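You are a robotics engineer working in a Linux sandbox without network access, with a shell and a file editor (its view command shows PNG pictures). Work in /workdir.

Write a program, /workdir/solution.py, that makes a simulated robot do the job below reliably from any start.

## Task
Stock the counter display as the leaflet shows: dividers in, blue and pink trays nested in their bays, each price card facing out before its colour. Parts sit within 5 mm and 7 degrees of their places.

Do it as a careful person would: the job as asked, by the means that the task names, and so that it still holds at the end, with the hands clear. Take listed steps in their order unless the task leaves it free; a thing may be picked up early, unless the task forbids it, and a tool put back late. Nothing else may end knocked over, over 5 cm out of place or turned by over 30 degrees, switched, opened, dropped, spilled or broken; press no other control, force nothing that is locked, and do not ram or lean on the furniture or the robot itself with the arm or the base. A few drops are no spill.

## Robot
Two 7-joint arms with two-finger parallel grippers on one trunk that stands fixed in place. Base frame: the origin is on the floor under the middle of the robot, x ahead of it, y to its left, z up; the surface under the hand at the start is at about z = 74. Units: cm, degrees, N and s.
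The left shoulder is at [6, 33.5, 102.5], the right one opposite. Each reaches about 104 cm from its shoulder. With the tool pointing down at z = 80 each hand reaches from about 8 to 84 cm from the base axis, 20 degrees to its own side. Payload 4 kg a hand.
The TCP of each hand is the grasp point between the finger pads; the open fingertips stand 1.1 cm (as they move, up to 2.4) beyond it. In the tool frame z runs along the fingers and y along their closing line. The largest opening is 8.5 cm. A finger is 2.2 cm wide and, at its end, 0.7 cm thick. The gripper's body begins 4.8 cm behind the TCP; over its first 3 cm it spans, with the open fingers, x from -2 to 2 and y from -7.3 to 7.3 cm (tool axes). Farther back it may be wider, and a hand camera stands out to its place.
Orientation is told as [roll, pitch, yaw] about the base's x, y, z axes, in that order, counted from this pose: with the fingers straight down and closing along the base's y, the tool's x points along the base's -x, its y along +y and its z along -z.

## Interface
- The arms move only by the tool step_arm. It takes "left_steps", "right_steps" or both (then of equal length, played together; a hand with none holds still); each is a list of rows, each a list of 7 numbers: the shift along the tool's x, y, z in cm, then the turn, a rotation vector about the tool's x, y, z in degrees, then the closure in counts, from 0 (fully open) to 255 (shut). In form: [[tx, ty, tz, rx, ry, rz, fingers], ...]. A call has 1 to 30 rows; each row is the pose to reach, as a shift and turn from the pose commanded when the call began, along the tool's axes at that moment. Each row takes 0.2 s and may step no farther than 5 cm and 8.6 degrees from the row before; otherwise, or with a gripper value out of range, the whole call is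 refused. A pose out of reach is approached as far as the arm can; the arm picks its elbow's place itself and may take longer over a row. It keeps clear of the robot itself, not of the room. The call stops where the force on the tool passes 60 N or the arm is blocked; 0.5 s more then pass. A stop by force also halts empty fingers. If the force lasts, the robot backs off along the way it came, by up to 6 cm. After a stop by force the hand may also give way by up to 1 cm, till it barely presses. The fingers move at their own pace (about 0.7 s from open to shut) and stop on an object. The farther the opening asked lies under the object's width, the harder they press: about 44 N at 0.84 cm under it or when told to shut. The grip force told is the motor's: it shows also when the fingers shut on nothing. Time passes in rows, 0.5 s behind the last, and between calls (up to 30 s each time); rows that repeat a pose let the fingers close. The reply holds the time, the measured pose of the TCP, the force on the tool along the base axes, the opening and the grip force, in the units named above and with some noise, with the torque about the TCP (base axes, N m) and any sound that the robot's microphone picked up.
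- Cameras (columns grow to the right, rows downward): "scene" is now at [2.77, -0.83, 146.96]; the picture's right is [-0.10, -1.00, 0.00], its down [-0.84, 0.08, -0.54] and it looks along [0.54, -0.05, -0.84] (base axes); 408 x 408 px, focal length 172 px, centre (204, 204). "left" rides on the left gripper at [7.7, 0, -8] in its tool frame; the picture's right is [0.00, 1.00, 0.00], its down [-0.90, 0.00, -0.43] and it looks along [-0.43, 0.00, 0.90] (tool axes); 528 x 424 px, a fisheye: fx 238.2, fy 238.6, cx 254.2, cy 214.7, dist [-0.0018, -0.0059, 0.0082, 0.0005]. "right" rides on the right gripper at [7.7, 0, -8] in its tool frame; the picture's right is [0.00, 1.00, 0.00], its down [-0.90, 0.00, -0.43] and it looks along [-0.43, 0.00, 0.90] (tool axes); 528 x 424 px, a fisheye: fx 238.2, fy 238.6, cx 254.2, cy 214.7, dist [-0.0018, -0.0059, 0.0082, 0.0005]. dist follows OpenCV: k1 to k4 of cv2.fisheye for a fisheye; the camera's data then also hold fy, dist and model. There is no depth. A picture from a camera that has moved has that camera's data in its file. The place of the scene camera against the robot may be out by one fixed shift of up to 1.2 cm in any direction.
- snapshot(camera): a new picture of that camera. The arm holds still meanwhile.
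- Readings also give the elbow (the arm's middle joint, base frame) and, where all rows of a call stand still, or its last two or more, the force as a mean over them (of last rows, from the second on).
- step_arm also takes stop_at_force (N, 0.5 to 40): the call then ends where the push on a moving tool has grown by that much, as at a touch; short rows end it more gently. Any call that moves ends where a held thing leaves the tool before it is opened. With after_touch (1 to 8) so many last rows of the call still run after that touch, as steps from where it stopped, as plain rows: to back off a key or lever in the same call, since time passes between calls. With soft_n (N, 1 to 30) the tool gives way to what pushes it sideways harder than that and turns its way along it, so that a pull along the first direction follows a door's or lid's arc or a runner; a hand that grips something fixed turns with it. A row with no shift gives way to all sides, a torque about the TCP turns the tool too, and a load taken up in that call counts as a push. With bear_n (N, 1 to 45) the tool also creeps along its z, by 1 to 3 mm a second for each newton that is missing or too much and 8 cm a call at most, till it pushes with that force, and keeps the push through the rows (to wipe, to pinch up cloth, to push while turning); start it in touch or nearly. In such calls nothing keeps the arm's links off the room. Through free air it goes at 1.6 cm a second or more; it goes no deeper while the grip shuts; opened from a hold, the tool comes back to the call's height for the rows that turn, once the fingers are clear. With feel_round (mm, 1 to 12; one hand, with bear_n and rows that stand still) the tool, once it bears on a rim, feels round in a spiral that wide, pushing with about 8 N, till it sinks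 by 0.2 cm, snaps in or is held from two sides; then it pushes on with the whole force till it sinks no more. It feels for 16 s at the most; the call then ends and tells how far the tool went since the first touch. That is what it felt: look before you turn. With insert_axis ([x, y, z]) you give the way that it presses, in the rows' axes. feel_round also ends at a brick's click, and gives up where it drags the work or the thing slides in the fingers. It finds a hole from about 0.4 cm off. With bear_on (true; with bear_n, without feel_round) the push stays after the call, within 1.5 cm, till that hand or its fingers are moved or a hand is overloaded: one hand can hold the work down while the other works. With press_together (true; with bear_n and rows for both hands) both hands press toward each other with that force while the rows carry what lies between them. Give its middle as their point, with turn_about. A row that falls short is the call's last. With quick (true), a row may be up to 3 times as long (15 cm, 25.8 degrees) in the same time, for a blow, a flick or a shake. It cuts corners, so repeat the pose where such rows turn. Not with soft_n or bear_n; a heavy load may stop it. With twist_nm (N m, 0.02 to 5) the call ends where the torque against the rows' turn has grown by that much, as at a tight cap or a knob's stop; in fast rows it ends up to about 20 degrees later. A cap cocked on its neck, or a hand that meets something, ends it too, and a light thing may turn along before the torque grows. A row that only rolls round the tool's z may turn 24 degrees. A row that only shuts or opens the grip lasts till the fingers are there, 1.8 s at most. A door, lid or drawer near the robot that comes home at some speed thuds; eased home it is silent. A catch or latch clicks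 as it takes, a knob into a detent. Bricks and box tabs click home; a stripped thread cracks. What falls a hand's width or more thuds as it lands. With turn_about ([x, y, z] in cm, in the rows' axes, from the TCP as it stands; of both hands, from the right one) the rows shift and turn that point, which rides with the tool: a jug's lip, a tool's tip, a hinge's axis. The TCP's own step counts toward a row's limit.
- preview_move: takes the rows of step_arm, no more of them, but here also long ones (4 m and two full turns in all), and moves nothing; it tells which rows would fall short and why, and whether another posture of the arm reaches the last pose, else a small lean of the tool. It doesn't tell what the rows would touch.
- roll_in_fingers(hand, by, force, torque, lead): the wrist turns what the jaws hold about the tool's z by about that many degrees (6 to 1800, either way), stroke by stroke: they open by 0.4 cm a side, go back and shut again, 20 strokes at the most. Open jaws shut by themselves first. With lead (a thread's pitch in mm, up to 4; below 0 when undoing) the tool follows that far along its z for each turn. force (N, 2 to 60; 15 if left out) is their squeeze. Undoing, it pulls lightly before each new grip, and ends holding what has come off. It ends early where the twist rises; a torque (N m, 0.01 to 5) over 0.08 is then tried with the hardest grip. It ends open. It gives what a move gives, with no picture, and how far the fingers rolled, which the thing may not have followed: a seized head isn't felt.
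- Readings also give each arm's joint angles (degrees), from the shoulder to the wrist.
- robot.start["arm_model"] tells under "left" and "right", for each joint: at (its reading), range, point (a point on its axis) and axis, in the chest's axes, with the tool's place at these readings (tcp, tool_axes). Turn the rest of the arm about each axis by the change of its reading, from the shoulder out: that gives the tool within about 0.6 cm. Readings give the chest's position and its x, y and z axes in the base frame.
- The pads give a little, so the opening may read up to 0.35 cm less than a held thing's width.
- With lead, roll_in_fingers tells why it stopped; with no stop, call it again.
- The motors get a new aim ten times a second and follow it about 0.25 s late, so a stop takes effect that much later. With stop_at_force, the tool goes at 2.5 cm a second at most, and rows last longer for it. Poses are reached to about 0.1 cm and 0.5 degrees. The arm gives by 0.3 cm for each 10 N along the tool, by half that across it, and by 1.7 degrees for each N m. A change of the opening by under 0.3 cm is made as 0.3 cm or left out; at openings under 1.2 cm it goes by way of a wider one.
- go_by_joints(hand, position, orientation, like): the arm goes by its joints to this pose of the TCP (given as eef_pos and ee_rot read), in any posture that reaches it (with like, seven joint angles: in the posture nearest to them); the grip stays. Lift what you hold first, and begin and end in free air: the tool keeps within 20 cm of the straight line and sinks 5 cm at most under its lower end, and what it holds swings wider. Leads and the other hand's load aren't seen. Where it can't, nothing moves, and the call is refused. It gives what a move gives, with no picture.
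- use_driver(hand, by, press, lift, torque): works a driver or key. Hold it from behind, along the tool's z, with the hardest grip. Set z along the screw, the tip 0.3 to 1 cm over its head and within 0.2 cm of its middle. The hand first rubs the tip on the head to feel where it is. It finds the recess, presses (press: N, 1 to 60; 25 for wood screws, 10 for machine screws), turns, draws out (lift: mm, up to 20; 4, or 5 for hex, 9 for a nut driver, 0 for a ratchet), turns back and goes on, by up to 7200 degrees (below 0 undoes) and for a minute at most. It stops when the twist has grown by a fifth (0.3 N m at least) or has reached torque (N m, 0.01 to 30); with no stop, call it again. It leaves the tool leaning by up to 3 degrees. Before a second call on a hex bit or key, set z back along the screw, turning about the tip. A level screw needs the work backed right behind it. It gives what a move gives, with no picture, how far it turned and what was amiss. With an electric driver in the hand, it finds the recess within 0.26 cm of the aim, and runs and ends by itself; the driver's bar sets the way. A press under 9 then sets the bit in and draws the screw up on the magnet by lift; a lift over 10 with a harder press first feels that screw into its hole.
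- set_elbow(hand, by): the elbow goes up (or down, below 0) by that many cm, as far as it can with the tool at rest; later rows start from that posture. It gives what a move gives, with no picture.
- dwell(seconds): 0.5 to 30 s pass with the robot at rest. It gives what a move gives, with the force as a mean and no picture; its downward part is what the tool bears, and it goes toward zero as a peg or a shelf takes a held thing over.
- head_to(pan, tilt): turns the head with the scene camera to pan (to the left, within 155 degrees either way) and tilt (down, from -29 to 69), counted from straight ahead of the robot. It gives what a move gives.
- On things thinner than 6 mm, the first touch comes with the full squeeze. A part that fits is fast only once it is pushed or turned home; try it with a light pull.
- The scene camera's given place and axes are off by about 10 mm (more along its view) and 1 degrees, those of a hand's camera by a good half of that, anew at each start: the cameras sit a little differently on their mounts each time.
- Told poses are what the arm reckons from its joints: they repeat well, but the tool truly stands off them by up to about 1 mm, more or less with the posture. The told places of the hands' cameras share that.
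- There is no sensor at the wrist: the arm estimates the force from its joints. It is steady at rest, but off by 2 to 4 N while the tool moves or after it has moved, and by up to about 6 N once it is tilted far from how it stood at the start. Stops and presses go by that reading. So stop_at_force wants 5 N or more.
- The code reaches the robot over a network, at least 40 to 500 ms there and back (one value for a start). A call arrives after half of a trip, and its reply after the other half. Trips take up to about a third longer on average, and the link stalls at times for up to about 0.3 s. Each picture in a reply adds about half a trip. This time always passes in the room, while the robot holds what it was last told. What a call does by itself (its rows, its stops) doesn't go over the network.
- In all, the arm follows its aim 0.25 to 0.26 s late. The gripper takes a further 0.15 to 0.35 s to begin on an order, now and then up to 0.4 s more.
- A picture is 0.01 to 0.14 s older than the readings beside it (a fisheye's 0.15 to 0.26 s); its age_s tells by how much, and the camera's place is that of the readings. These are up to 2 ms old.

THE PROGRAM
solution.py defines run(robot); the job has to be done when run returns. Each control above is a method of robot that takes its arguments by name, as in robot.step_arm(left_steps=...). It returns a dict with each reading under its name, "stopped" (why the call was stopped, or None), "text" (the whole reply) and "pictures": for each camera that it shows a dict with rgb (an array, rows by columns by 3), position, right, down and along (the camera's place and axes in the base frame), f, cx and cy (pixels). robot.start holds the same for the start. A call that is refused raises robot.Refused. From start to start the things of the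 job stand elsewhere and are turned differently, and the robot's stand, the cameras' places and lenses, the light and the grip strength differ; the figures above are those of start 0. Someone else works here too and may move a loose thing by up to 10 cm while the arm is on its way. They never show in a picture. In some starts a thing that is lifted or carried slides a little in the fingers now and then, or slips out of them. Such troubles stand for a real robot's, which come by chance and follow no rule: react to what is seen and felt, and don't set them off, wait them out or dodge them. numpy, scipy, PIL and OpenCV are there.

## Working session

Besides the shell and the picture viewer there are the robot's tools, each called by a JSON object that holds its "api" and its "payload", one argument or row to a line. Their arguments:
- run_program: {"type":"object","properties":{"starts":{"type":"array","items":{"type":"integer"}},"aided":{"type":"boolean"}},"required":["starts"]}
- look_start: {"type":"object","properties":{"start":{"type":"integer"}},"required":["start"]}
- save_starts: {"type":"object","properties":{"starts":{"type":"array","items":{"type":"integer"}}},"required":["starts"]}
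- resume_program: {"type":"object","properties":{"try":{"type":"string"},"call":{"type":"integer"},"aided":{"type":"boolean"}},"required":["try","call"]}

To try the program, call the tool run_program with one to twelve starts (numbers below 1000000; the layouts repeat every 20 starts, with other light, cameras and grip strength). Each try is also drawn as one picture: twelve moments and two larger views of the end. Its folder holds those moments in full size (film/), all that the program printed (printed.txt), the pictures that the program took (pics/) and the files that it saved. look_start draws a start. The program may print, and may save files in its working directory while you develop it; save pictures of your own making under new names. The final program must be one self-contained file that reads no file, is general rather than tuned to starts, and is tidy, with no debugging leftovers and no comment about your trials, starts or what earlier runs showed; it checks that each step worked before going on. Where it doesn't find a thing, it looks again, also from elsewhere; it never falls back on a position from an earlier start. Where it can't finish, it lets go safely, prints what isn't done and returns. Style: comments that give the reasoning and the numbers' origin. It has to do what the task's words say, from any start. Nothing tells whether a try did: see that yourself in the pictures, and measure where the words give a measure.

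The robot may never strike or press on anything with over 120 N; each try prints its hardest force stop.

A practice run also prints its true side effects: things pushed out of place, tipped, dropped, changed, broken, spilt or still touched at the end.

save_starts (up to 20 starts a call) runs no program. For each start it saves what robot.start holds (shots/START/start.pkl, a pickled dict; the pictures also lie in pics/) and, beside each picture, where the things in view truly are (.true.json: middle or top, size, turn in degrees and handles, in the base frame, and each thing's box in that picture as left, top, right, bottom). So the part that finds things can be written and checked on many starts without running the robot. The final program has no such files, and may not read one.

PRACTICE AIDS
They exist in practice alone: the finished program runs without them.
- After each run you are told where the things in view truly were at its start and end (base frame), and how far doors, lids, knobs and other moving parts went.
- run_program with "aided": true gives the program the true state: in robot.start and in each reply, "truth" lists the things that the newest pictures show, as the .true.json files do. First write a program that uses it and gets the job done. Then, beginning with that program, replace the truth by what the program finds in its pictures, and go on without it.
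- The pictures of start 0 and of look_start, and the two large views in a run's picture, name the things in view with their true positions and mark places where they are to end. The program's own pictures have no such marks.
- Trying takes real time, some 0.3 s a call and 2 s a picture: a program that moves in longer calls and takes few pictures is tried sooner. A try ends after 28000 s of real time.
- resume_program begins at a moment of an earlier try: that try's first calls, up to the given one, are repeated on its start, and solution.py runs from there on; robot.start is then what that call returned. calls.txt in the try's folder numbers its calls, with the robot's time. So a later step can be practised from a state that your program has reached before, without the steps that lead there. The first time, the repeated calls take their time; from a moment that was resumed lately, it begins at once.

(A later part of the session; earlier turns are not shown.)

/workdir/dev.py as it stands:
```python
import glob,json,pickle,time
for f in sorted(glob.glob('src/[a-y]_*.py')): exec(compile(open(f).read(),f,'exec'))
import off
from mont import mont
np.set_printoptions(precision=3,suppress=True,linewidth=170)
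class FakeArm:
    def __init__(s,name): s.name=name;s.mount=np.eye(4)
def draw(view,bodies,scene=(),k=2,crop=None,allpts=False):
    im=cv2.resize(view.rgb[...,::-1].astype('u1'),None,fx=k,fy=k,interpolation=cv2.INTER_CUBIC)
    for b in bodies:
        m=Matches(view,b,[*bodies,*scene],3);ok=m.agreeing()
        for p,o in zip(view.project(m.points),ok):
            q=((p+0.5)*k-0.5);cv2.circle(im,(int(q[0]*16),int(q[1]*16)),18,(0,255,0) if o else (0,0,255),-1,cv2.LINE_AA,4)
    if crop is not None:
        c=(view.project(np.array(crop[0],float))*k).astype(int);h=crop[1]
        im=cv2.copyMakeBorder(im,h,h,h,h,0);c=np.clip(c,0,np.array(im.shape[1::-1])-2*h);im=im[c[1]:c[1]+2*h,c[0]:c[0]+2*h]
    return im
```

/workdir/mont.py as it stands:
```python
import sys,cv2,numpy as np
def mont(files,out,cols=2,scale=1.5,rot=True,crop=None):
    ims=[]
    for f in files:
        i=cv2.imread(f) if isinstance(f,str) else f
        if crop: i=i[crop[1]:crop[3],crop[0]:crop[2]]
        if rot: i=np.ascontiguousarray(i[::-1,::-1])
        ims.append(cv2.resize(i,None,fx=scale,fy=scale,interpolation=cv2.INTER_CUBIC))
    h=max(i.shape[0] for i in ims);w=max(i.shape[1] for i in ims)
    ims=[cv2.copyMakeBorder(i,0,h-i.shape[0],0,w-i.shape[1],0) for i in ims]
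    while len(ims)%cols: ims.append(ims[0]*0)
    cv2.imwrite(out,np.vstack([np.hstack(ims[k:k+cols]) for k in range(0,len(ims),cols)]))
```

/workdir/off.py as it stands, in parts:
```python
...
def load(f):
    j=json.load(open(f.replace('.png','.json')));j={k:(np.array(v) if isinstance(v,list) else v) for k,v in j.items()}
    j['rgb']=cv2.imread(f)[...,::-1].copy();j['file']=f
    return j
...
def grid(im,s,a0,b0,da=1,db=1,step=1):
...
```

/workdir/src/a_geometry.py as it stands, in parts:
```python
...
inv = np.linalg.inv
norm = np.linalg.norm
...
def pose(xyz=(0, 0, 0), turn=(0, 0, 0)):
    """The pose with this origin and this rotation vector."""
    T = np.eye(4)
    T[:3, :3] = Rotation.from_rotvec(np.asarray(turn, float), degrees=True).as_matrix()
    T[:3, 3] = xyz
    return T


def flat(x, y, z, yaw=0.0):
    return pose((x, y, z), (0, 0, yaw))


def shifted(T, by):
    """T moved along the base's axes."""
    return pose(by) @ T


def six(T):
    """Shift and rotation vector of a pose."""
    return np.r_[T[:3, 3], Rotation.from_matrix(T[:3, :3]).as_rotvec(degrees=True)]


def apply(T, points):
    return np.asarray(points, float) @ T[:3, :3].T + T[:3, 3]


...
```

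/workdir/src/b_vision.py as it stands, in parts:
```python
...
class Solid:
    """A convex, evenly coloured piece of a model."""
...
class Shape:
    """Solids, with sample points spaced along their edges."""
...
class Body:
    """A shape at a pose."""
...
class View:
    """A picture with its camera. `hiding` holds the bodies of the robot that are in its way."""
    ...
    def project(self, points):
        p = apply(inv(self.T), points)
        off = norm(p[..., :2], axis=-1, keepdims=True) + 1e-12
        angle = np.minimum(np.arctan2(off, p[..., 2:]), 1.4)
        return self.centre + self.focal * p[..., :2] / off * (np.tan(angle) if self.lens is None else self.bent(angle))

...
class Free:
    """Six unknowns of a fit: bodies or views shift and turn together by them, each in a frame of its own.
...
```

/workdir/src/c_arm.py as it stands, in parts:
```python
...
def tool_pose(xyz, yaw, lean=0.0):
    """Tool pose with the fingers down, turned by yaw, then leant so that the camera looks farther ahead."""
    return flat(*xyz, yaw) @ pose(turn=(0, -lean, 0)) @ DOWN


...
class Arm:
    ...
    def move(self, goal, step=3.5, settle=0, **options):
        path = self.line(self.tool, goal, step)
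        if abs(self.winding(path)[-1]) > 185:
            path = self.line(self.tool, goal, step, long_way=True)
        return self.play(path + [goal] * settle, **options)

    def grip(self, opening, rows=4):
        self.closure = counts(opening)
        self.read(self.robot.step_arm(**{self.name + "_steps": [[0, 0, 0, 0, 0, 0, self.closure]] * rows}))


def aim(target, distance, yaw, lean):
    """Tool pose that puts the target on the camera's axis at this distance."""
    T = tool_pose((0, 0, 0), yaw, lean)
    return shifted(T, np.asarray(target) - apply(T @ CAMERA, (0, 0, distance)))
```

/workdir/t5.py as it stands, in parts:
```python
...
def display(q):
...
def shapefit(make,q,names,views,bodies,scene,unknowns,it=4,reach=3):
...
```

View /workdir/v/a.png

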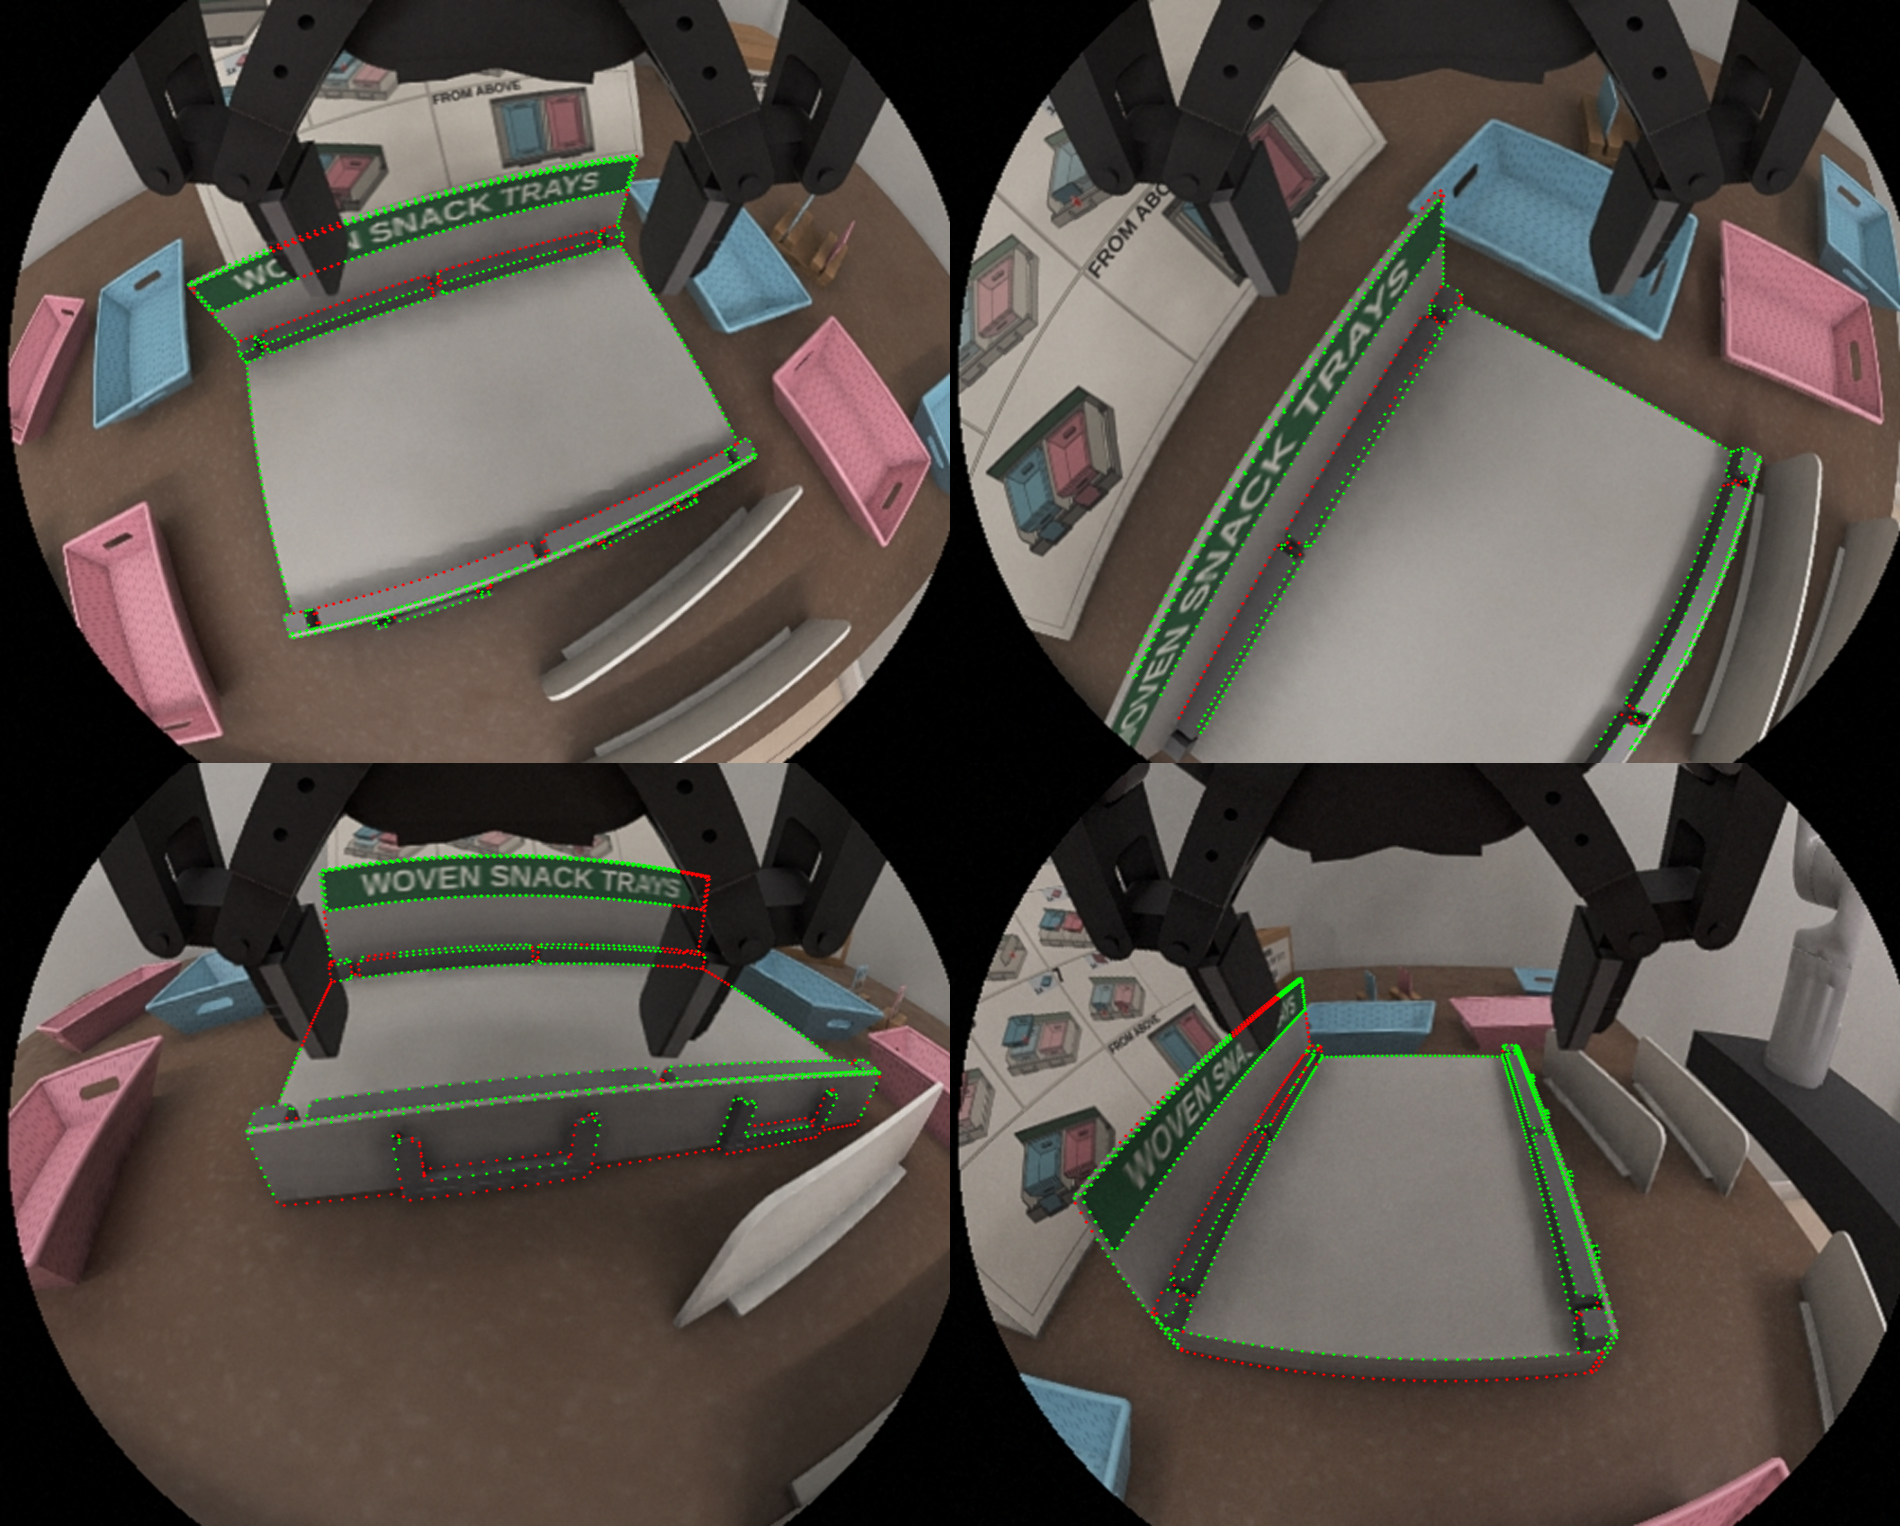

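```bash
cd /workdir; cat > t6.py <<'E'
from dev import *
q,mR,mL,DT,VT=pickle.load(open('fit1.pkl','rb'))
def P(k,h='right',r='005'):
    v=View(off.load(f'runs/{r}_start1/pics/{k:03d}_{h}.png'))
    v.T=VT[k] if r=='005' and k in VT else v.told@pose(mR[:3],mR[3:]);return v
def st(im):
    lo,hi=np.percentile(im,(0.5,99));return (np.clip((im-lo)/(hi-lo),0,1)**0.7*255).astype('u1')
def rect(v,T,o,u,w,W,H,s,step=0.5,lab=(0,1),en=True):
    a,b=np.meshgrid(np.arange(int(W*s))/s,np.arange(int(H*s))/s)
    X=np.array(o,float)+a[...,None]*np.array(u,float)+b[...,None]*np.array(w,float)
    m=v.project(apply(T,X)).astype('f4');im=cv2.remap(v.rgb[...,::-1].copy(),m[...,0],m[...,1],cv2.INTER_CUBIC)
    return off.grid(st(im) if en else im.clip(0,255).astype('u1'),s,o[lab[0]],o[lab[1]],u[lab[0]],w[lab[1]],step)
if __name__=='__main__':
    for k in VT: print(k,apply(inv(DT),VT[k][:3,3]))
    s=110
    A=[rect(P(k),DT,[-8,y,z],[0,-1,0],[-1,0,0],8,3,s,lab=(1,0)) for k,y,z in((25,-2.5,2.76),(50,-2.5,2.76),(17,10.5,2.76),(22,-2.5,2.76),(19,4,3.4),(28,4,3.4))]
    mont(A,'v/a.png',2,1,rot=False)
E
python3 t6.py
```

```text
5 [-9.07   2.664 25.95 ]
7 [ 0.71   7.008 26.036]
10 [ 5.13  -2.606 26.045]
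12 [-4.737 -7.116 26.01 ]
15 [-10.012  -1.893  10.404]
17 [-10.216   0.482  12.822]
19 [-10.09  -14.668  10.562]
22 [-10.092 -12.42   12.808]
25 [-0.497 -6.515  9.833]
28 [-9.915 11.507 13.402]
31 [-9.903 26.93  12.805]
35 [ 5.168 21.95  19.901]
38 [ 3.835 -4.228 21.853]
41 [-1.614 -4.193 16.781]
44 [-20.476   8.47   10.96 ]
47 [-11.986  -5.973  14.235]
50 [-26.251  -4.661  12.592]
53 [-19.043  -6.03   18.293]
```

View /workdir/v/a.png

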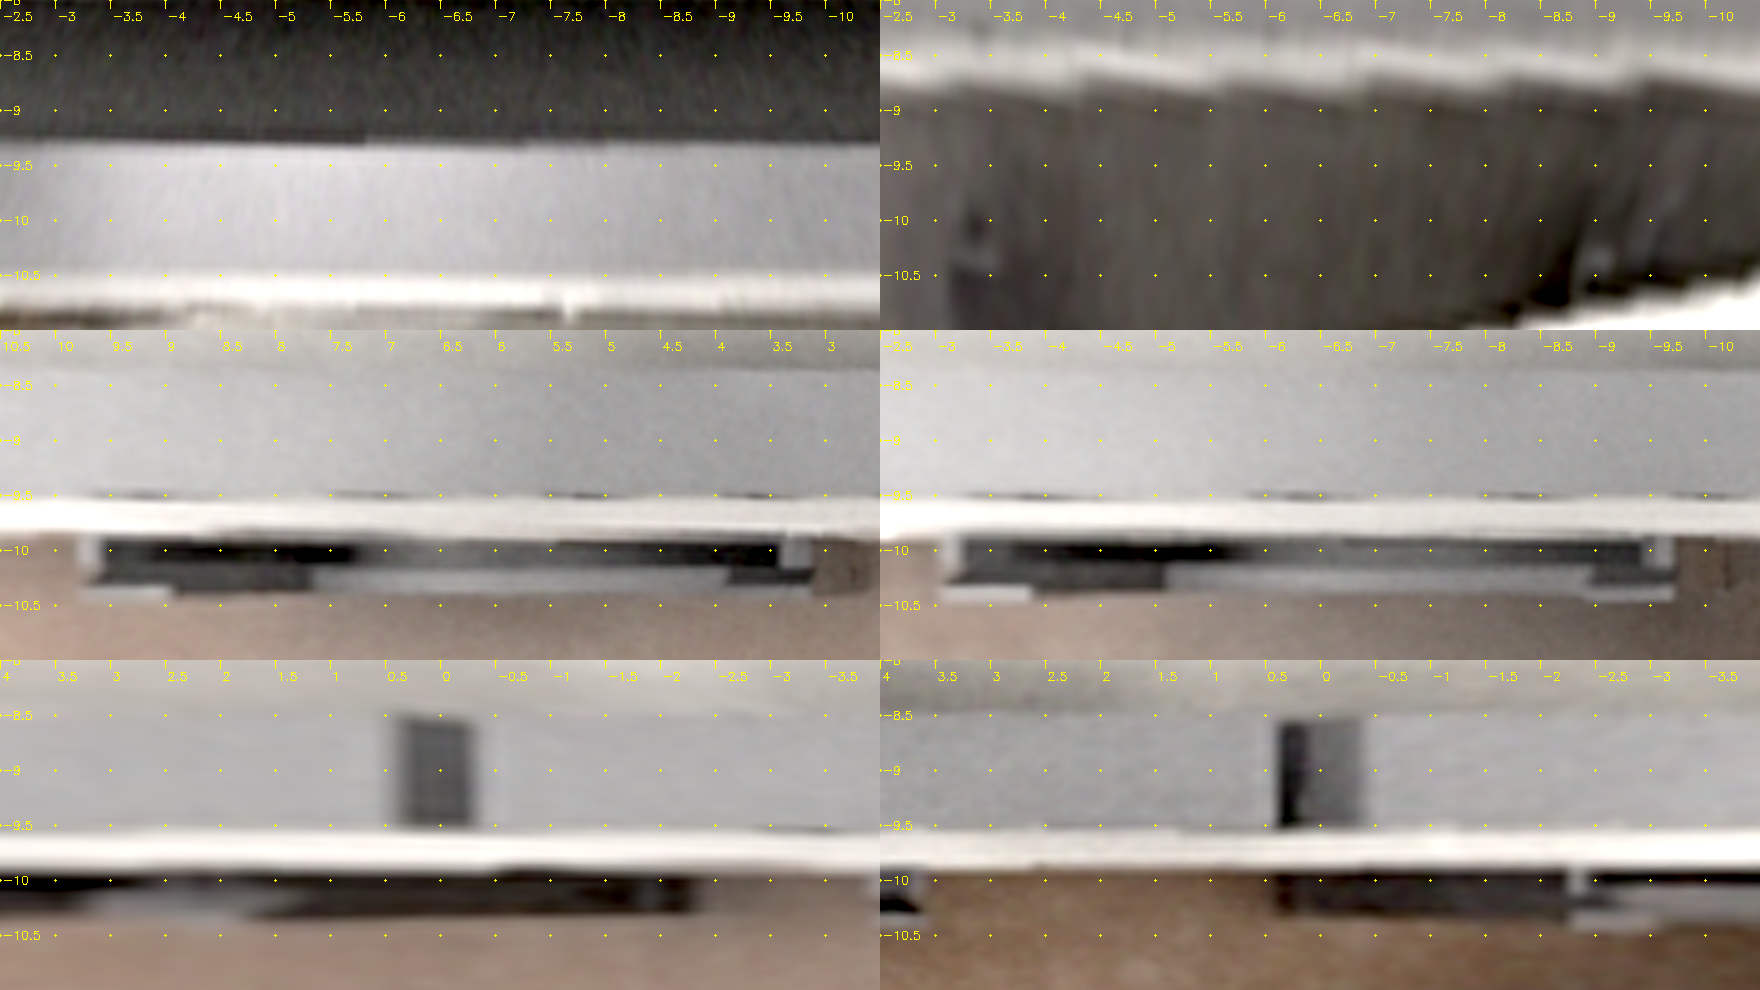

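```bash
cd /workdir; cat > t7.py <<'E'
from t6 import *
from t5 import shapefit,display
def tray(q,C=(110,170,205)):
    S=[box((-q['bx'],q['bx']),(-q['by'],q['by']),(0,q['fl']),C)]
    w=q['w']
    ring=[(1,1),(-1,1),(-1,-1),(1,-1)]
    for a,b in zip(ring,ring[1:]+ring[:1]):
        S.append(Solid([(sx*(x-d),sy*(y-d),z) for sx,sy in(a,b) for d in(0,w) for x,y,z in((q['bx'],q['by'],0),(q['tx'],q['ty'],3.6))],C))
        S.append(Solid([(sx*(q['rx']-d),sy*(q['ry']-d),z) for sx,sy in(a,b) for d in(0,q['rw']) for z in(q['r0'],q['r1'])],np.array(C)*1.1))
    return Shape(S,0.5)
def divider(q):
    C=(205,203,198);L=q['L'];c=q['c']
    return Shape([Solid([(s*x,y,z) for s in(-1,1) for y in(-q['t'],q['t']) for x,z in((L,0),(L,q['H']-c),(L-0.3*c,q['H']-.3*c),(L-c,q['H']))],C),
        box((-q['fL'],q['fL']),(-q['fw'],q['fw']),(0,q['fh']),(170,168,162))],0.45)
def card(q,C=(120,175,205)):
    return Shape([box((-q['t'],q['t']),(-q['w'],q['w']),(0,q['b']),(225,225,225)),box((-q['t'],q['t']),(-q['w'],q['w']),(q['b'],q['h']),np.array(C)*1.2)],0.3)
if __name__=='__main__':
    d=Body(display(q),DT)
    V=[P(k) for k in (64,67,69,73,75)]
    qt=dict(bx=6.6,by=4.1,fl=.15,w=.15,tx=7.7,ty=5.2,rx=7.8,ry=5.3,rw=.3,r0=3.4,r1=3.7)
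    t=Body(tray(qt),flat(38.3,-54.7,74,87))
    U=[Free([.5,.5,.03,.01,.01,2],[t])]+[Free([.04]*3+[.05]*3,[v]) for v in V]
    fit(V,[t],[],U,(8,4));shapefit(tray,qt,list(qt),V,[t],[],U,8,5);print(six(t.T))
    A=[draw(v,[t],crop=(t.T[:3,3],300),k=2.5) for v in (V[0],V[2],V[4])]
    V=[P(k) for k in (47,50,53,55,58,60,64,25)]
    qd=dict(L=9.45,t=.15,H=5,c=.8,fL=6.75,fw=.9,fh=.2)
    D=[Body(divider(qd),flat(43.2,-18.8,74,101)),Body(divider(qd),flat(34.9,-18.3,74,-88))]
    U=[Free([.5,.5,.03,.01,.01,2],[x]) for x in D]+[Free([.04]*3+[.05]*3,[v]) for v in V]
    fit(V,D,[d],U,(8,4));shapefit(divider,qd,list(qd),V,D,[d,*D],U,8,5);print([six(x.T) for x in D])
    A+=[draw(v,D,[d],crop=(D[0].T[:3,3],300),k=2) for v in (V[1],V[2],V[4])]
    mont(A,'v/a.png',3,1)
    s=90
    B=[rect(P(50),D[0].T,[-10,.15,5.5],[1,0,0],[0,0,-1],20,6,s,1,(0,2),False),rect(P(69),t.T,[-7.8,6,4.2],[0,-1,0],[.29,0,-1],12,4.6,s,1,(1,2))]
    mont(B,'v/b.png',1,1,rot=False)
    pickle.dump((qt,qd),open('fit2.pkl','wb'))
E
python3 t7.py
```

```text
{'bx': (6.582, 0.099), 'by': (4.121, 0.075), 'fl': (0.15, 0.1), 'w': (0.162, 0.056), 'tx': (7.688, 0.08), 'ty': (5.129, 0.055), 'rx': (7.75, 0.015), 'ry': (5.254, 0.011), 'rw': (0.306, 0.007), 'r0': (3.33, 0.037), 'r1': (3.673, 0.034)} med 0.1487762567336606 0.7798165137614679
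[ 38.229 -54.694  74.     -0.001   0.001  86.828]
{'L': (9.448, 0.017), 't': (0.148, 0.002), 'H': (4.971, 0.013), 'c': (1.042, 0.027), 'fL': (6.707, 0.056), 'fw': (0.905, 0.004), 'fh': (0.192, 0.014)} med 0.11401744186275092 0.9203308663474097
[array([ 43.206, -18.784,  74.003,   0.002,   0.003, 101.307]), array([ 34.945, -18.294,  74.018,  -0.   ,   0.001, -88.28 ])]
```

View /workdir/v/a.png

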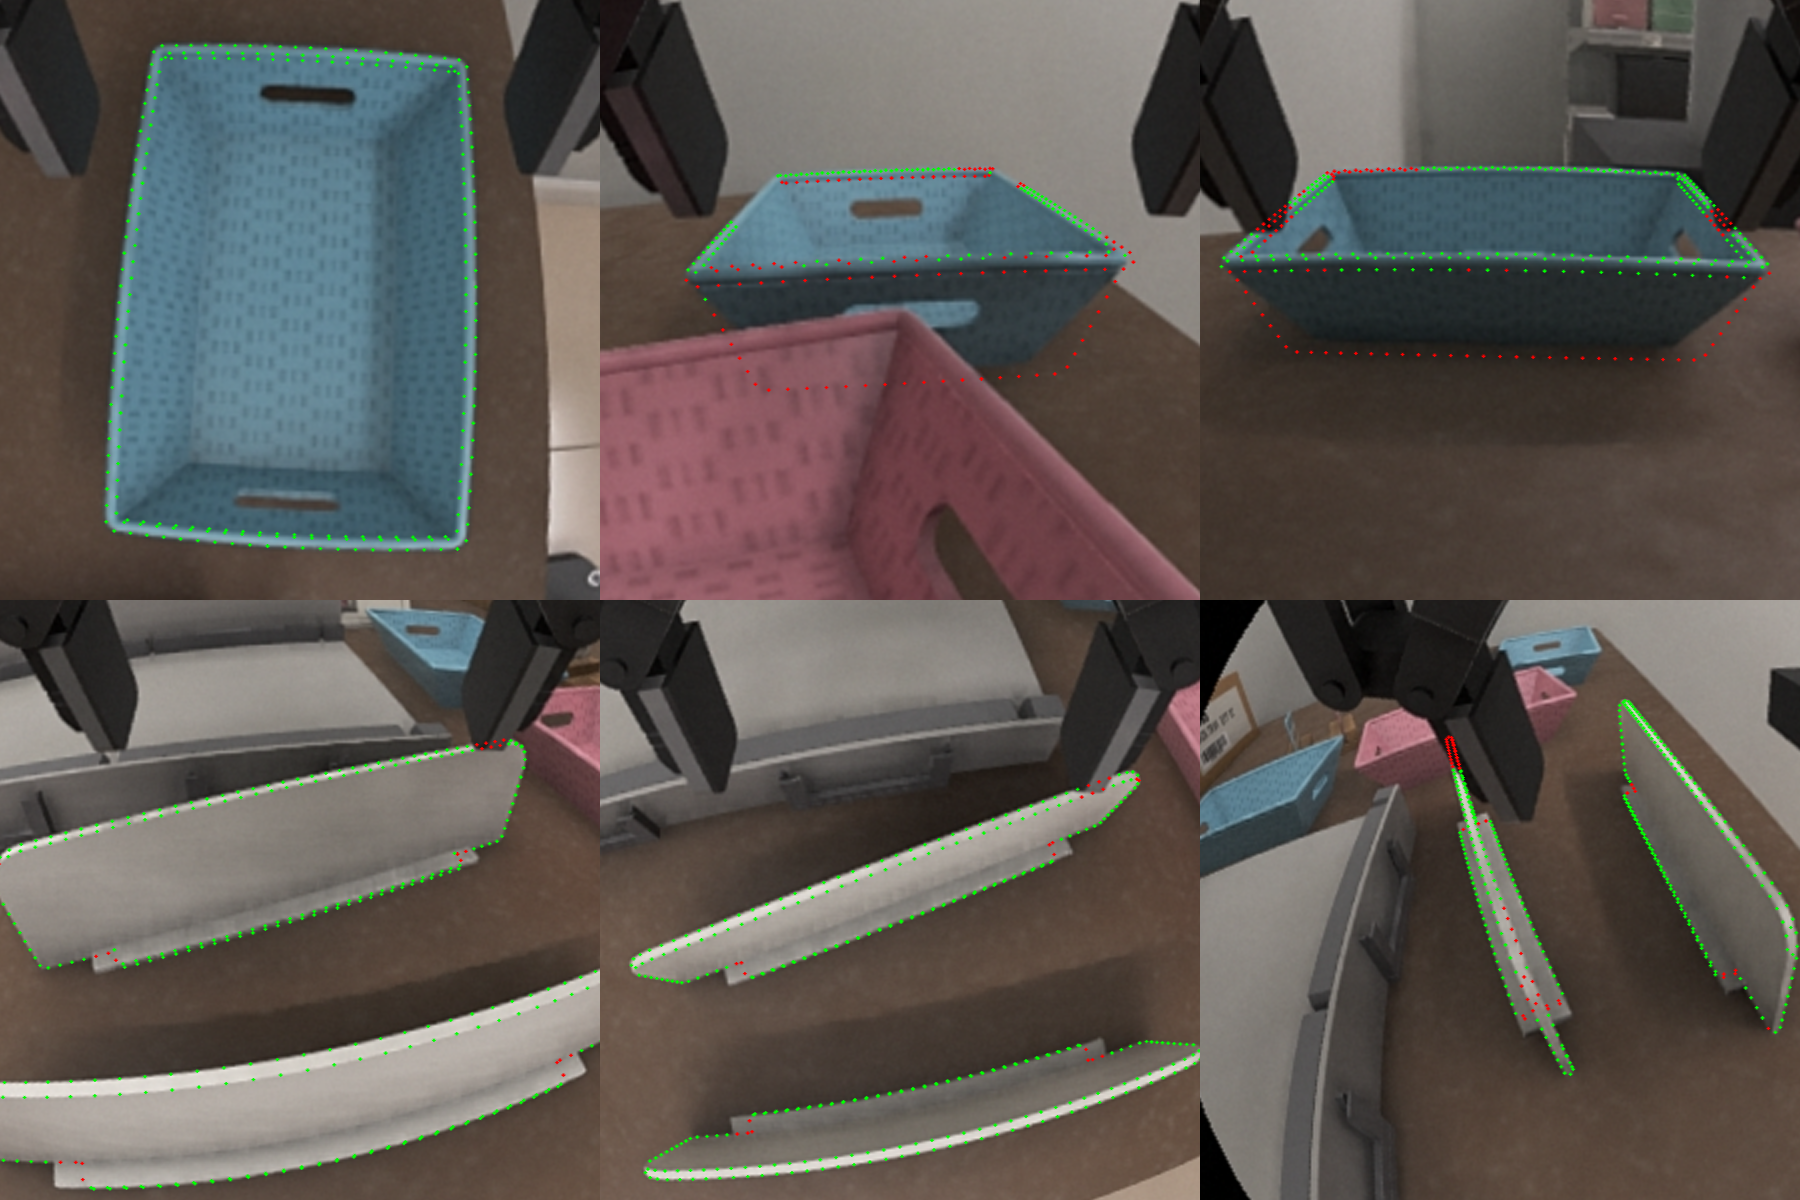

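```bash
cd /workdir; sed -i "s/bx=6.6,by=4.1/bx=5.95,by=3.45/; s/fL=6.75/fL=7.5/;s/c=.8,/c=1.,/" t7.py; python3 t7.py; cat > t8.py <<'E'
from t7 import *
V=[P(k) for k in (79,81,84,86)]+[P(k,r='003') for k in (47,49)]
qc=dict(t=.1,w=2.85,b=3.1,h=4.6)
C=[Body(card(qc),flat(65.2,-48.4,74.8,22)),Body(card(qc,(215,125,150)),flat(60.6,-50.2,74.8,22))]
def block(q):
    W=(165,120,70)
    return Shape([box((-q['x'],q['x']),(-q['y'],q['y']),(0,q['z']),W)]+[box((c+s*q['g'],c+s*q['o']),(-q['y'],q['y']),(q['z'],2),W) for c in(-2.5,2.5) for s in(-1,1)],.5)
qb=dict(x=3.85,y=3.75,z=.8,g=.2,o=1.35)
B=Body(block(qb),flat(62.9,-49.3,74,22))
U=[Free([.2,.2,.03,.01,.01,2],[B])]+[Free([.2,.2,.03,.01,2,2],[x]) for x in C]+[Free([.04]*3+[.05]*3,[v]) for v in V]
fit(V,C+[B],[],U,(5,4));shapefit(block,qb,list(qb),V,[B],C,U,5,4)
shapefit(card,qc,list(qc),V,C[:1],C+[B],U,5,4);print([six(x.T) for x in C+[B]])
A=[draw(v,C+[B],crop=(B.T[:3,3]+[0,0,2],300),k=3.5) for v in (V[0],V[2],V[4])]
mont(A,'v/a.png',3,1)
# hand
v=[P(k) for k in (91,94,96,98,101)]
T1=tool_pose((45,19,106),10);T2=tool_pose((45,19,106),90)
H=[rect(v[1],T1,[11,0,-18],[-1,0,0],[0,0,1],17,21,33,1,(0,2)),rect(v[2],T2,[0,-8,-18],[0,1,0],[0,0,1],16,21,33,1,(1,2)),rect(v[4],T2,[0,-8,-18],[0,1,0],[0,0,1],16,21,33,1,(1,2))]
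mont(H,'v/b.png',3,1,rot=False)
E
python3 t8.py
```

```text
{'bx': (5.759, 0.073), 'by': (3.358, 0.059), 'fl': (0.15, 0.1), 'w': (0.239, 0.062), 'tx': (7.776, 0.019), 'ty': (5.181, 0.05), 'rx': (7.729, 0.014), 'ry': (5.246, 0.01), 'rw': (0.312, 0.007), 'r0': (3.506, 0.018), 'r1': (3.724, 0.017)} med 0.16981235601453223 0.7998624484181568
[ 38.243 -54.696  73.975  -0.001   0.001  86.811]
{'L': (9.449, 0.017), 't': (0.148, 0.002), 'H': (4.97, 0.012), 'c': (1.041, 0.028), 'fL': (7.514, 0.015), 'fw': (0.907, 0.004), 'fh': (0.203, 0.013)} med 0.11936234428874591 0.9539388721480844
[array([ 43.206, -18.789,  74.007,   0.003,   0.004, 101.308]), array([ 34.946, -18.293,  74.019,  -0.   ,   0.001, -88.28 ])]
{'x': (3.742, 0.025), 'y': (3.736, 0.008), 'z': (0.841, 0.034), 'g': (0.16, 0.009), 'o': (1.343, 0.007)} med 0.20388300583823188 0.720876585928489
{'t': (0.09, 0.004), 'w': (2.859, 0.01), 'b': (3.24, 0.044), 'h': (4.622, 0.038)} med 0.08634542804006198 0.843298969072165
[array([ 65.213, -48.365,  74.8  ,   0.034,  -0.179,  21.859]), array([ 60.6, -50.2,  74.8,   0. ,   0. ,  22. ]), array([ 62.9, -49.3,  74. ,  -0. ,   0. ,  22. ])]
```

View /workdir/v/a.png

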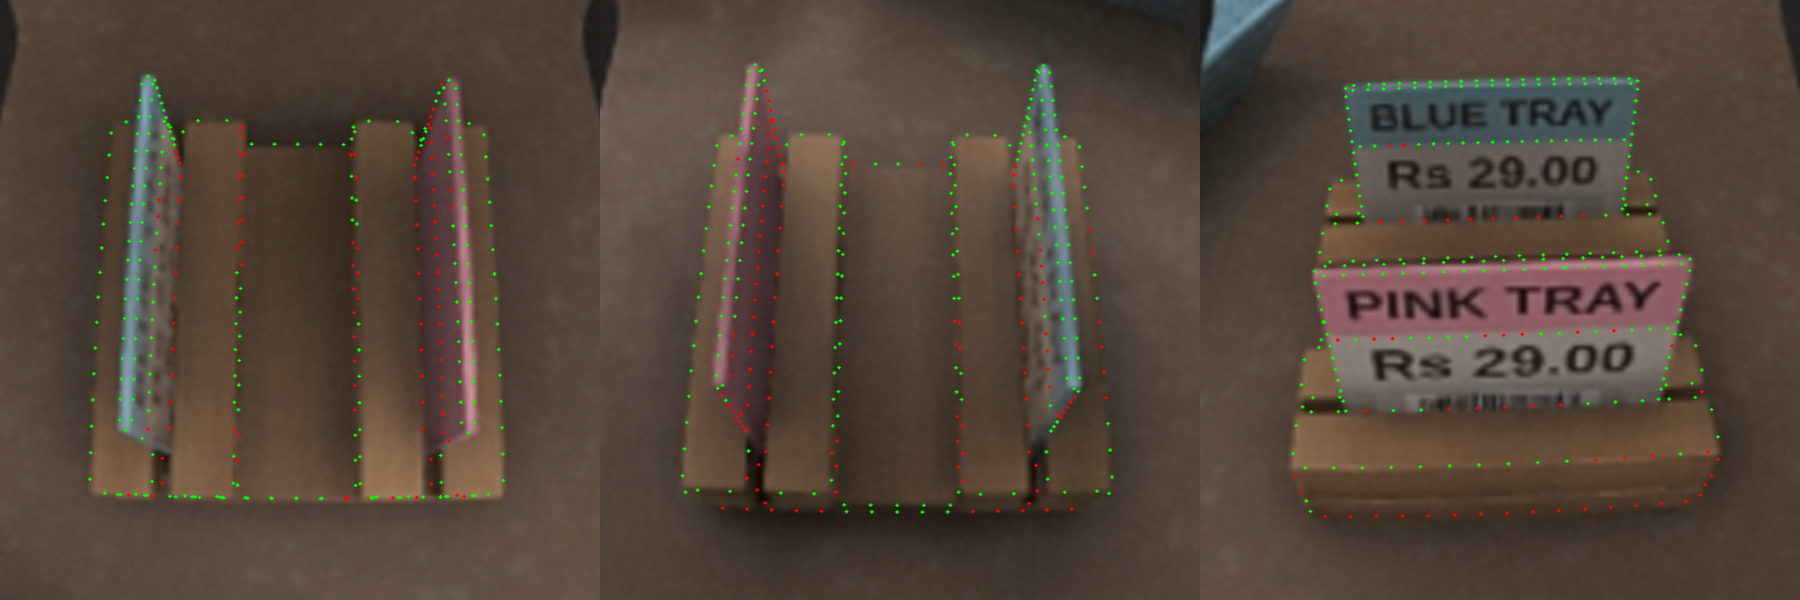

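View /workdir/v/b.png

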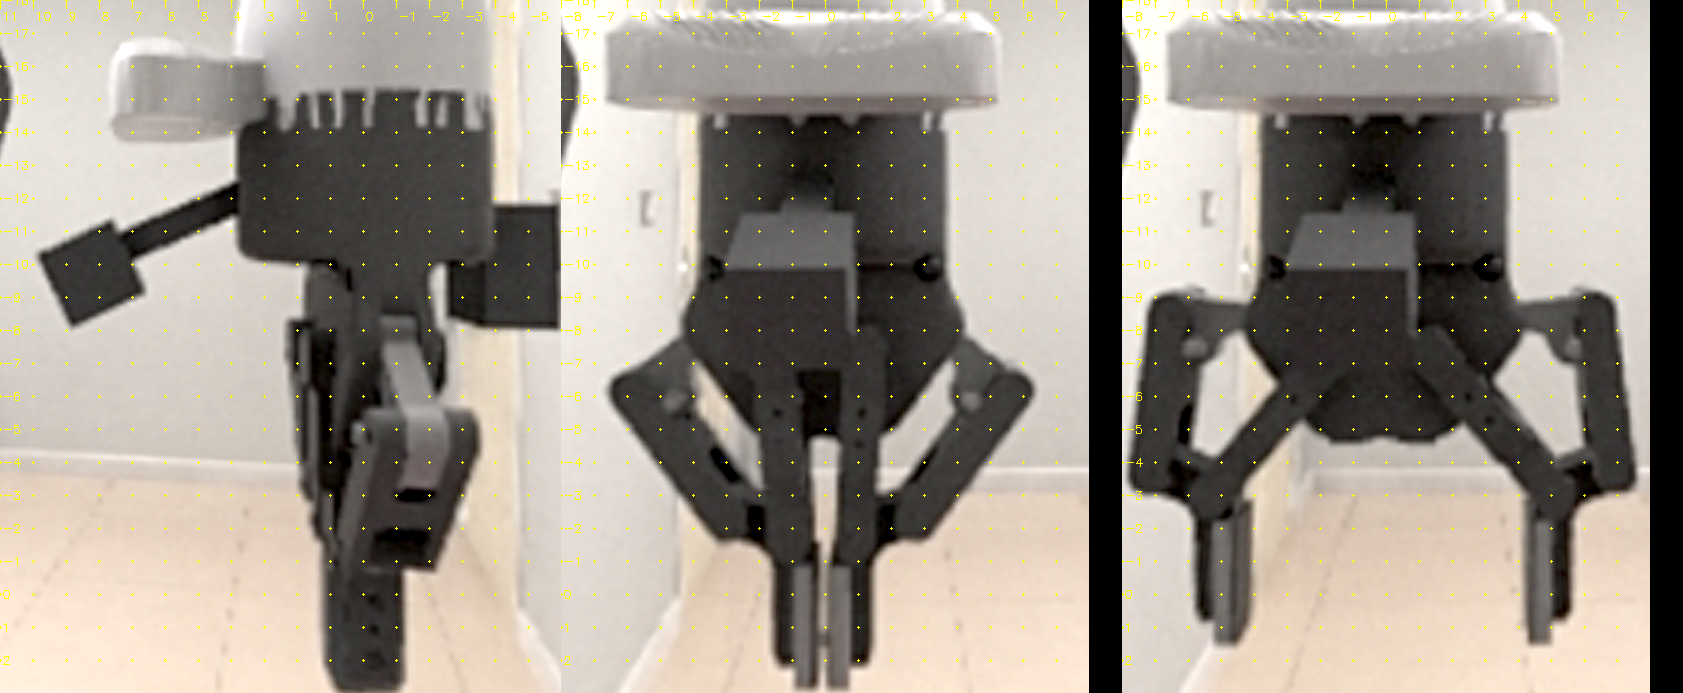

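```bash
cd /workdir
cat src/a_geometry.py src/c_arm.py > solution.py; cat >> solution.py <<'E'
def run(robot):
    np.set_printoptions(precision=2,suppress=True)
    L=Arm(robot,'left');R=Arm(robot,'right')
    D=flat(58,-12,74)
    def st(tag,a,T=None): print(tag,'t',a.reply['time'],'err',None if T is None else six(inv(T)@a.tool),'F',a.force,'open',a.opening,a.reply[a.name+'_gripper_force'],a.reply['stopped'],[l for l in a.reply['text'].split('\n') if ':' not in l or 'sound' in l or 'heard' in l])
    def up(T,d): return shifted(T,(0,0,d))
    def truth(name,near):
        r=robot.snapshot(camera='left');print('   ',[(t['centre'],t['yaw'],t['tilt']) for t in r['truth'] if t['name']==name and norm(np.array(t['centre'][:2])-near)<14])
    L.move(aim((54,-12,78),33,270,38))
    def job(P,G,goal,op,drop,name,force=6,lift=9):
        R.grip(op,1)
        R.move(up(P@G,14));R.move(up(P@G,3),settle=2);R.move(P@G,step=1.5,settle=2);st('at',R,P@G)
        R.grip(0);st('grip',R,P@G);R.move(up(P@G,lift),settle=2);st('lift',R,up(P@G,lift));robot.snapshot(camera='right')
        T=goal@G
        R.move(up(T,7));R.move(up(T,drop),settle=2);st('hover',R,up(T,drop))
        for k in range(2): R.move(up(T,drop),settle=1);st('hover',R,up(T,drop))
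        robot.snapshot(camera='right');truth(name,goal[:2,3])
        return T
    G=tool_pose((0,0,5.0),0)
    for P,y in((flat(43.2,-18.79,74,101.3),-12.8),(flat(34.95,-18.29,74,91.7),0)):
        T=job(P,G,D@flat(0,y,2.2),1.8,1.7,'shelf divider')
        R.move(up(T,-0.4),step=0.5,stop_at_force=6);st('down',R,T)
        R.grip(1.6);st('open',R,T);R.move(up(T,10));truth('shelf divider',(58,-12))
    G=pose((-7.65,0,3.55),(0,-28,0))@tool_pose((0,0,1.3),-90)
    for k,P in enumerate((flat(45.7,-37.5,74,12),flat(63.9,-34.7,74,-2),flat(38.24,-54.7,74,-93.2))):
        T=job(P,G,D@flat(0,-6.4,2.2+0.45*k),2.0,2.5,'snack tray',lift=10)
        R.move(up(T,-0.4),step=0.5,stop_at_force=5);st('down',R,T);truth('snack tray',(58,-18))
        R.move(up(R.tool,0.2));R.grip(2.2);st('open',R,T);truth('snack tray',(58,-18));R.move(R.tool@pose((0,0,-4)));R.move(up(R.tool,8));truth('snack tray',(58,-18))
    G=tool_pose((0,0,4.6+1.2),-90)
    T=job(flat(60.6,-50.2,74.8,22),G,D@flat(-10.06,-6.4,0.6),1.6,3.2,'price card')
    R.move(up(T,-0.6),step=0.5,stop_at_force=5);st('down',R,T)
    R.grip(1.0);st('open',R,T);R.move(up(T,10));truth('price card',(48,-18))
E
```

```text
(no output)
```

{"api": "run_program", "payload": {
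  "starts": [1],
  "aided": true
}}

```text
start 1: the program ran to its end; ended at 239 s after 123 calls; force stops 0; side effects: none; picture: runs/006_start1/film.png
truly, at the start (base frame, cm): shelf divider middle [35.7, 8.4, 76.5], turned 71.0 degrees; shelf divider middle [34.9, -18.3, 76.5], turned -88.0 degrees; shelf divider middle [43.2, -18.8, 76.5], turned 101.0 degrees; snack tray middle [73.6, 13.0, 75.9], turned -83.0 degrees; snack tray middle [38.3, -54.7, 75.9], turned 177.0 degrees; snack tray middle [49.5, 31.2, 75.9], turned 104.0 degrees; snack tray middle [63.9, -34.7, 75.9], turned -92.0 degrees; snack tray middle [50.0, 15.4, 75.9], turned -82.0 degrees; snack tray middle [45.7, -37.5, 75.9], turned -78.0 degrees; snack tray middle [76.6, 30.0, 75.9], turned 60.0 degrees; price card middle [65.2, -48.4, 77.1], turned -68.0 degrees; price card middle [60.6, -50.2, 77.1], turned -68.0 degrees; counter display middle [57.7, -12.0, 79.0], turned -90.0 degrees; ticket block middle [62.9, -49.3, 75.0], turned -68.0 degrees; leaflet middle [87.8, -16.2, 87.3], turned -88.0 degrees
truly, at the end (base frame, cm): shelf divider middle [35.7, 8.4, 76.5], turned 71.0 degrees; shelf divider middle [58.1, -11.9, 78.7], turned -180.0 degrees; shelf divider middle [58.0, -24.8, 78.7], turned 0.0 degrees; snack tray middle [73.6, 13.0, 75.9], turned -83.0 degrees; snack tray middle [58.1, -18.5, 78.7], turned -90.0 degrees; snack tray middle [49.5, 31.2, 75.9], turned 104.0 degrees; snack tray middle [58.1, -18.5, 78.1], turned -90.0 degrees; snack tray middle [50.0, 15.4, 75.9], turned -82.0 degrees; snack tray middle [45.7, -37.5, 75.9], turned -78.0 degrees; snack tray middle [76.6, 30.0, 75.9], turned 60.0 degrees; price card middle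 [65.2, -48.4, 77.1], turned -68.0 degrees; price card middle [48.0, -18.4, 76.9], turned -90.0 degrees; counter display middle [57.7, -12.0, 79.0], turned -90.0 degrees; ticket block middle [62.9, -49.3, 75.0], turned -68.0 degrees; leaflet middle [87.8, -16.2, 87.3], turned -88.0 degrees
0.04 -0.14  0.35 -0.6  -0.23  0.22] F [-1.7 -2.6  0.3] open 0.4 36.9 None []
    [([58.1, -18.5, 78.2], -91.0, 1)]
open t 177.1 err [ 0.01 -0.08  0.16 -0.3  -0.27  0.08] F [-1.7 -2.6 -0.4] open 2.08 0.2 None []
    [([58.0, -18.6, 78.1], -91.0, 0)]
    [([58.0, -18.6, 78.1], -91.0, 0)]
at t 190.2 err [-0.01  0.04 -0.   -0.1   0.31  0.05] F [-2.7  1.1 -0.8] open 2.08 0.1 None []
grip t 192.1 err [ 0.    0.04 -0.02 -0.2   0.31  0.05] F [-2.6  1.2 -0.4] open 0.4 36.8 None []
lift t 194.0 err [-0.02  0.01 -0.04  0.    0.09 -0.18] F [-2.   0.  -0.2] open 0.4 36.3 None []
hover t 200.9 err [ 0.03  0.02 -0.03 -0.1   0.04  0.14] F [-0.4 -0.4 -0.3] open 0.4 36.8 None []
hover t 202.1 err [ 0.03 -0.01 -0.03 -0.1   0.04  0.14] F [-0.4 -0.4 -0.3] open 0.4 36.1 None []
hover t 203.2 err [-0.07 -0.06  0.05 -0.1   0.04  0.14] F [-0.5 -0.7 -0.5] open 0.4 37.2 None []
    [([57.9, -18.5, 81.1], -90.0, 2), ([58.0, -18.6, 78.1], -91.0, 0)]
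down t 205.9 err [-0.02  0.32 -0.47  0.1  -0.4  -0.1 ] F [-2.5 -1.1  0.4] open 0.4 36.8 stopped in row 7 (right hand): the force on the tool changed by as much as was asked; the commanded pose now lies on the row's line, as far along as the tool got []
    [([58.0, -18.5, 79.2], -90.0, 2), ([58.1, -18.5, 78.1], -90.0, 0)]
open t 209.1 err [-0.04  0.37 -0.62  0.6  -0.31 -0.05] F [-4.  -1.1  0.1] open 2.08 0.2 None []
    [([58.1, -18.5, 78.7], -90.0, 0), ([58.1, -18.5, 78.1], -90.0, 0)]
    [([58.1, -18.5, 78.7], -90.0, 0), ([58.1, -18.5, 78.1], -90.0, 0)]
at t 220.5 err [0.02 0.02 0.   0.   0.   0.2 ] F [ 0.3 -1.3 -1.1] open 1.58 0.0 None []
grip t 222.6 err [ 0.01  0.01 -0.03  0.   -0.1   0.2 ] F [ 0.1 -1.4 -0.9] open 0.17 33.5 None []
lift t 224.6 err [ 0.05  0.01  0.01 -0.1  -0.1  -0.3 ] F [-0.1 -0.3 -0.6] open 0.17 34.1 None []
hover t 229.7 err [ 0.02 -0.03  0.05  0.   -0.1   0.2 ] F [-1.4 -2.2  0.3] open 0.17 34.1 None []
hover t 230.8 err [ 0.03 -0.01 -0.11 -0.1   0.5  -0.3 ] F [-1.6 -1.7  0.1] open 0.17 33.8 None []
hover t 231.9 err [ 0.    0.01  0.04  0.1  -0.1   0.2 ] F [-1.2 -1.9  1.1] open 0.17 33.5 None []
    [([47.9, -18.4, 80.0], -90.0, 0)]
down t 235.3 err [ 0.    0.03 -0.03 -0.   -0.1  -0.3 ] F [-0.8  0.5 -0.3] open 0.17 34.1 stopped in row 10 (right hand): the force on the tool changed by as much as was asked; the commanded pose now lies on the row's line, as far along as the tool got []
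open t 237.2 err [ 0.    0.03 -0.04 -0.   -0.1  -0.3 ] F [-0.8  0.6 -0.7] open 0.99 0.0 None []
    [([48.0, -18.4, 76.9], -90.0, 0)]
```

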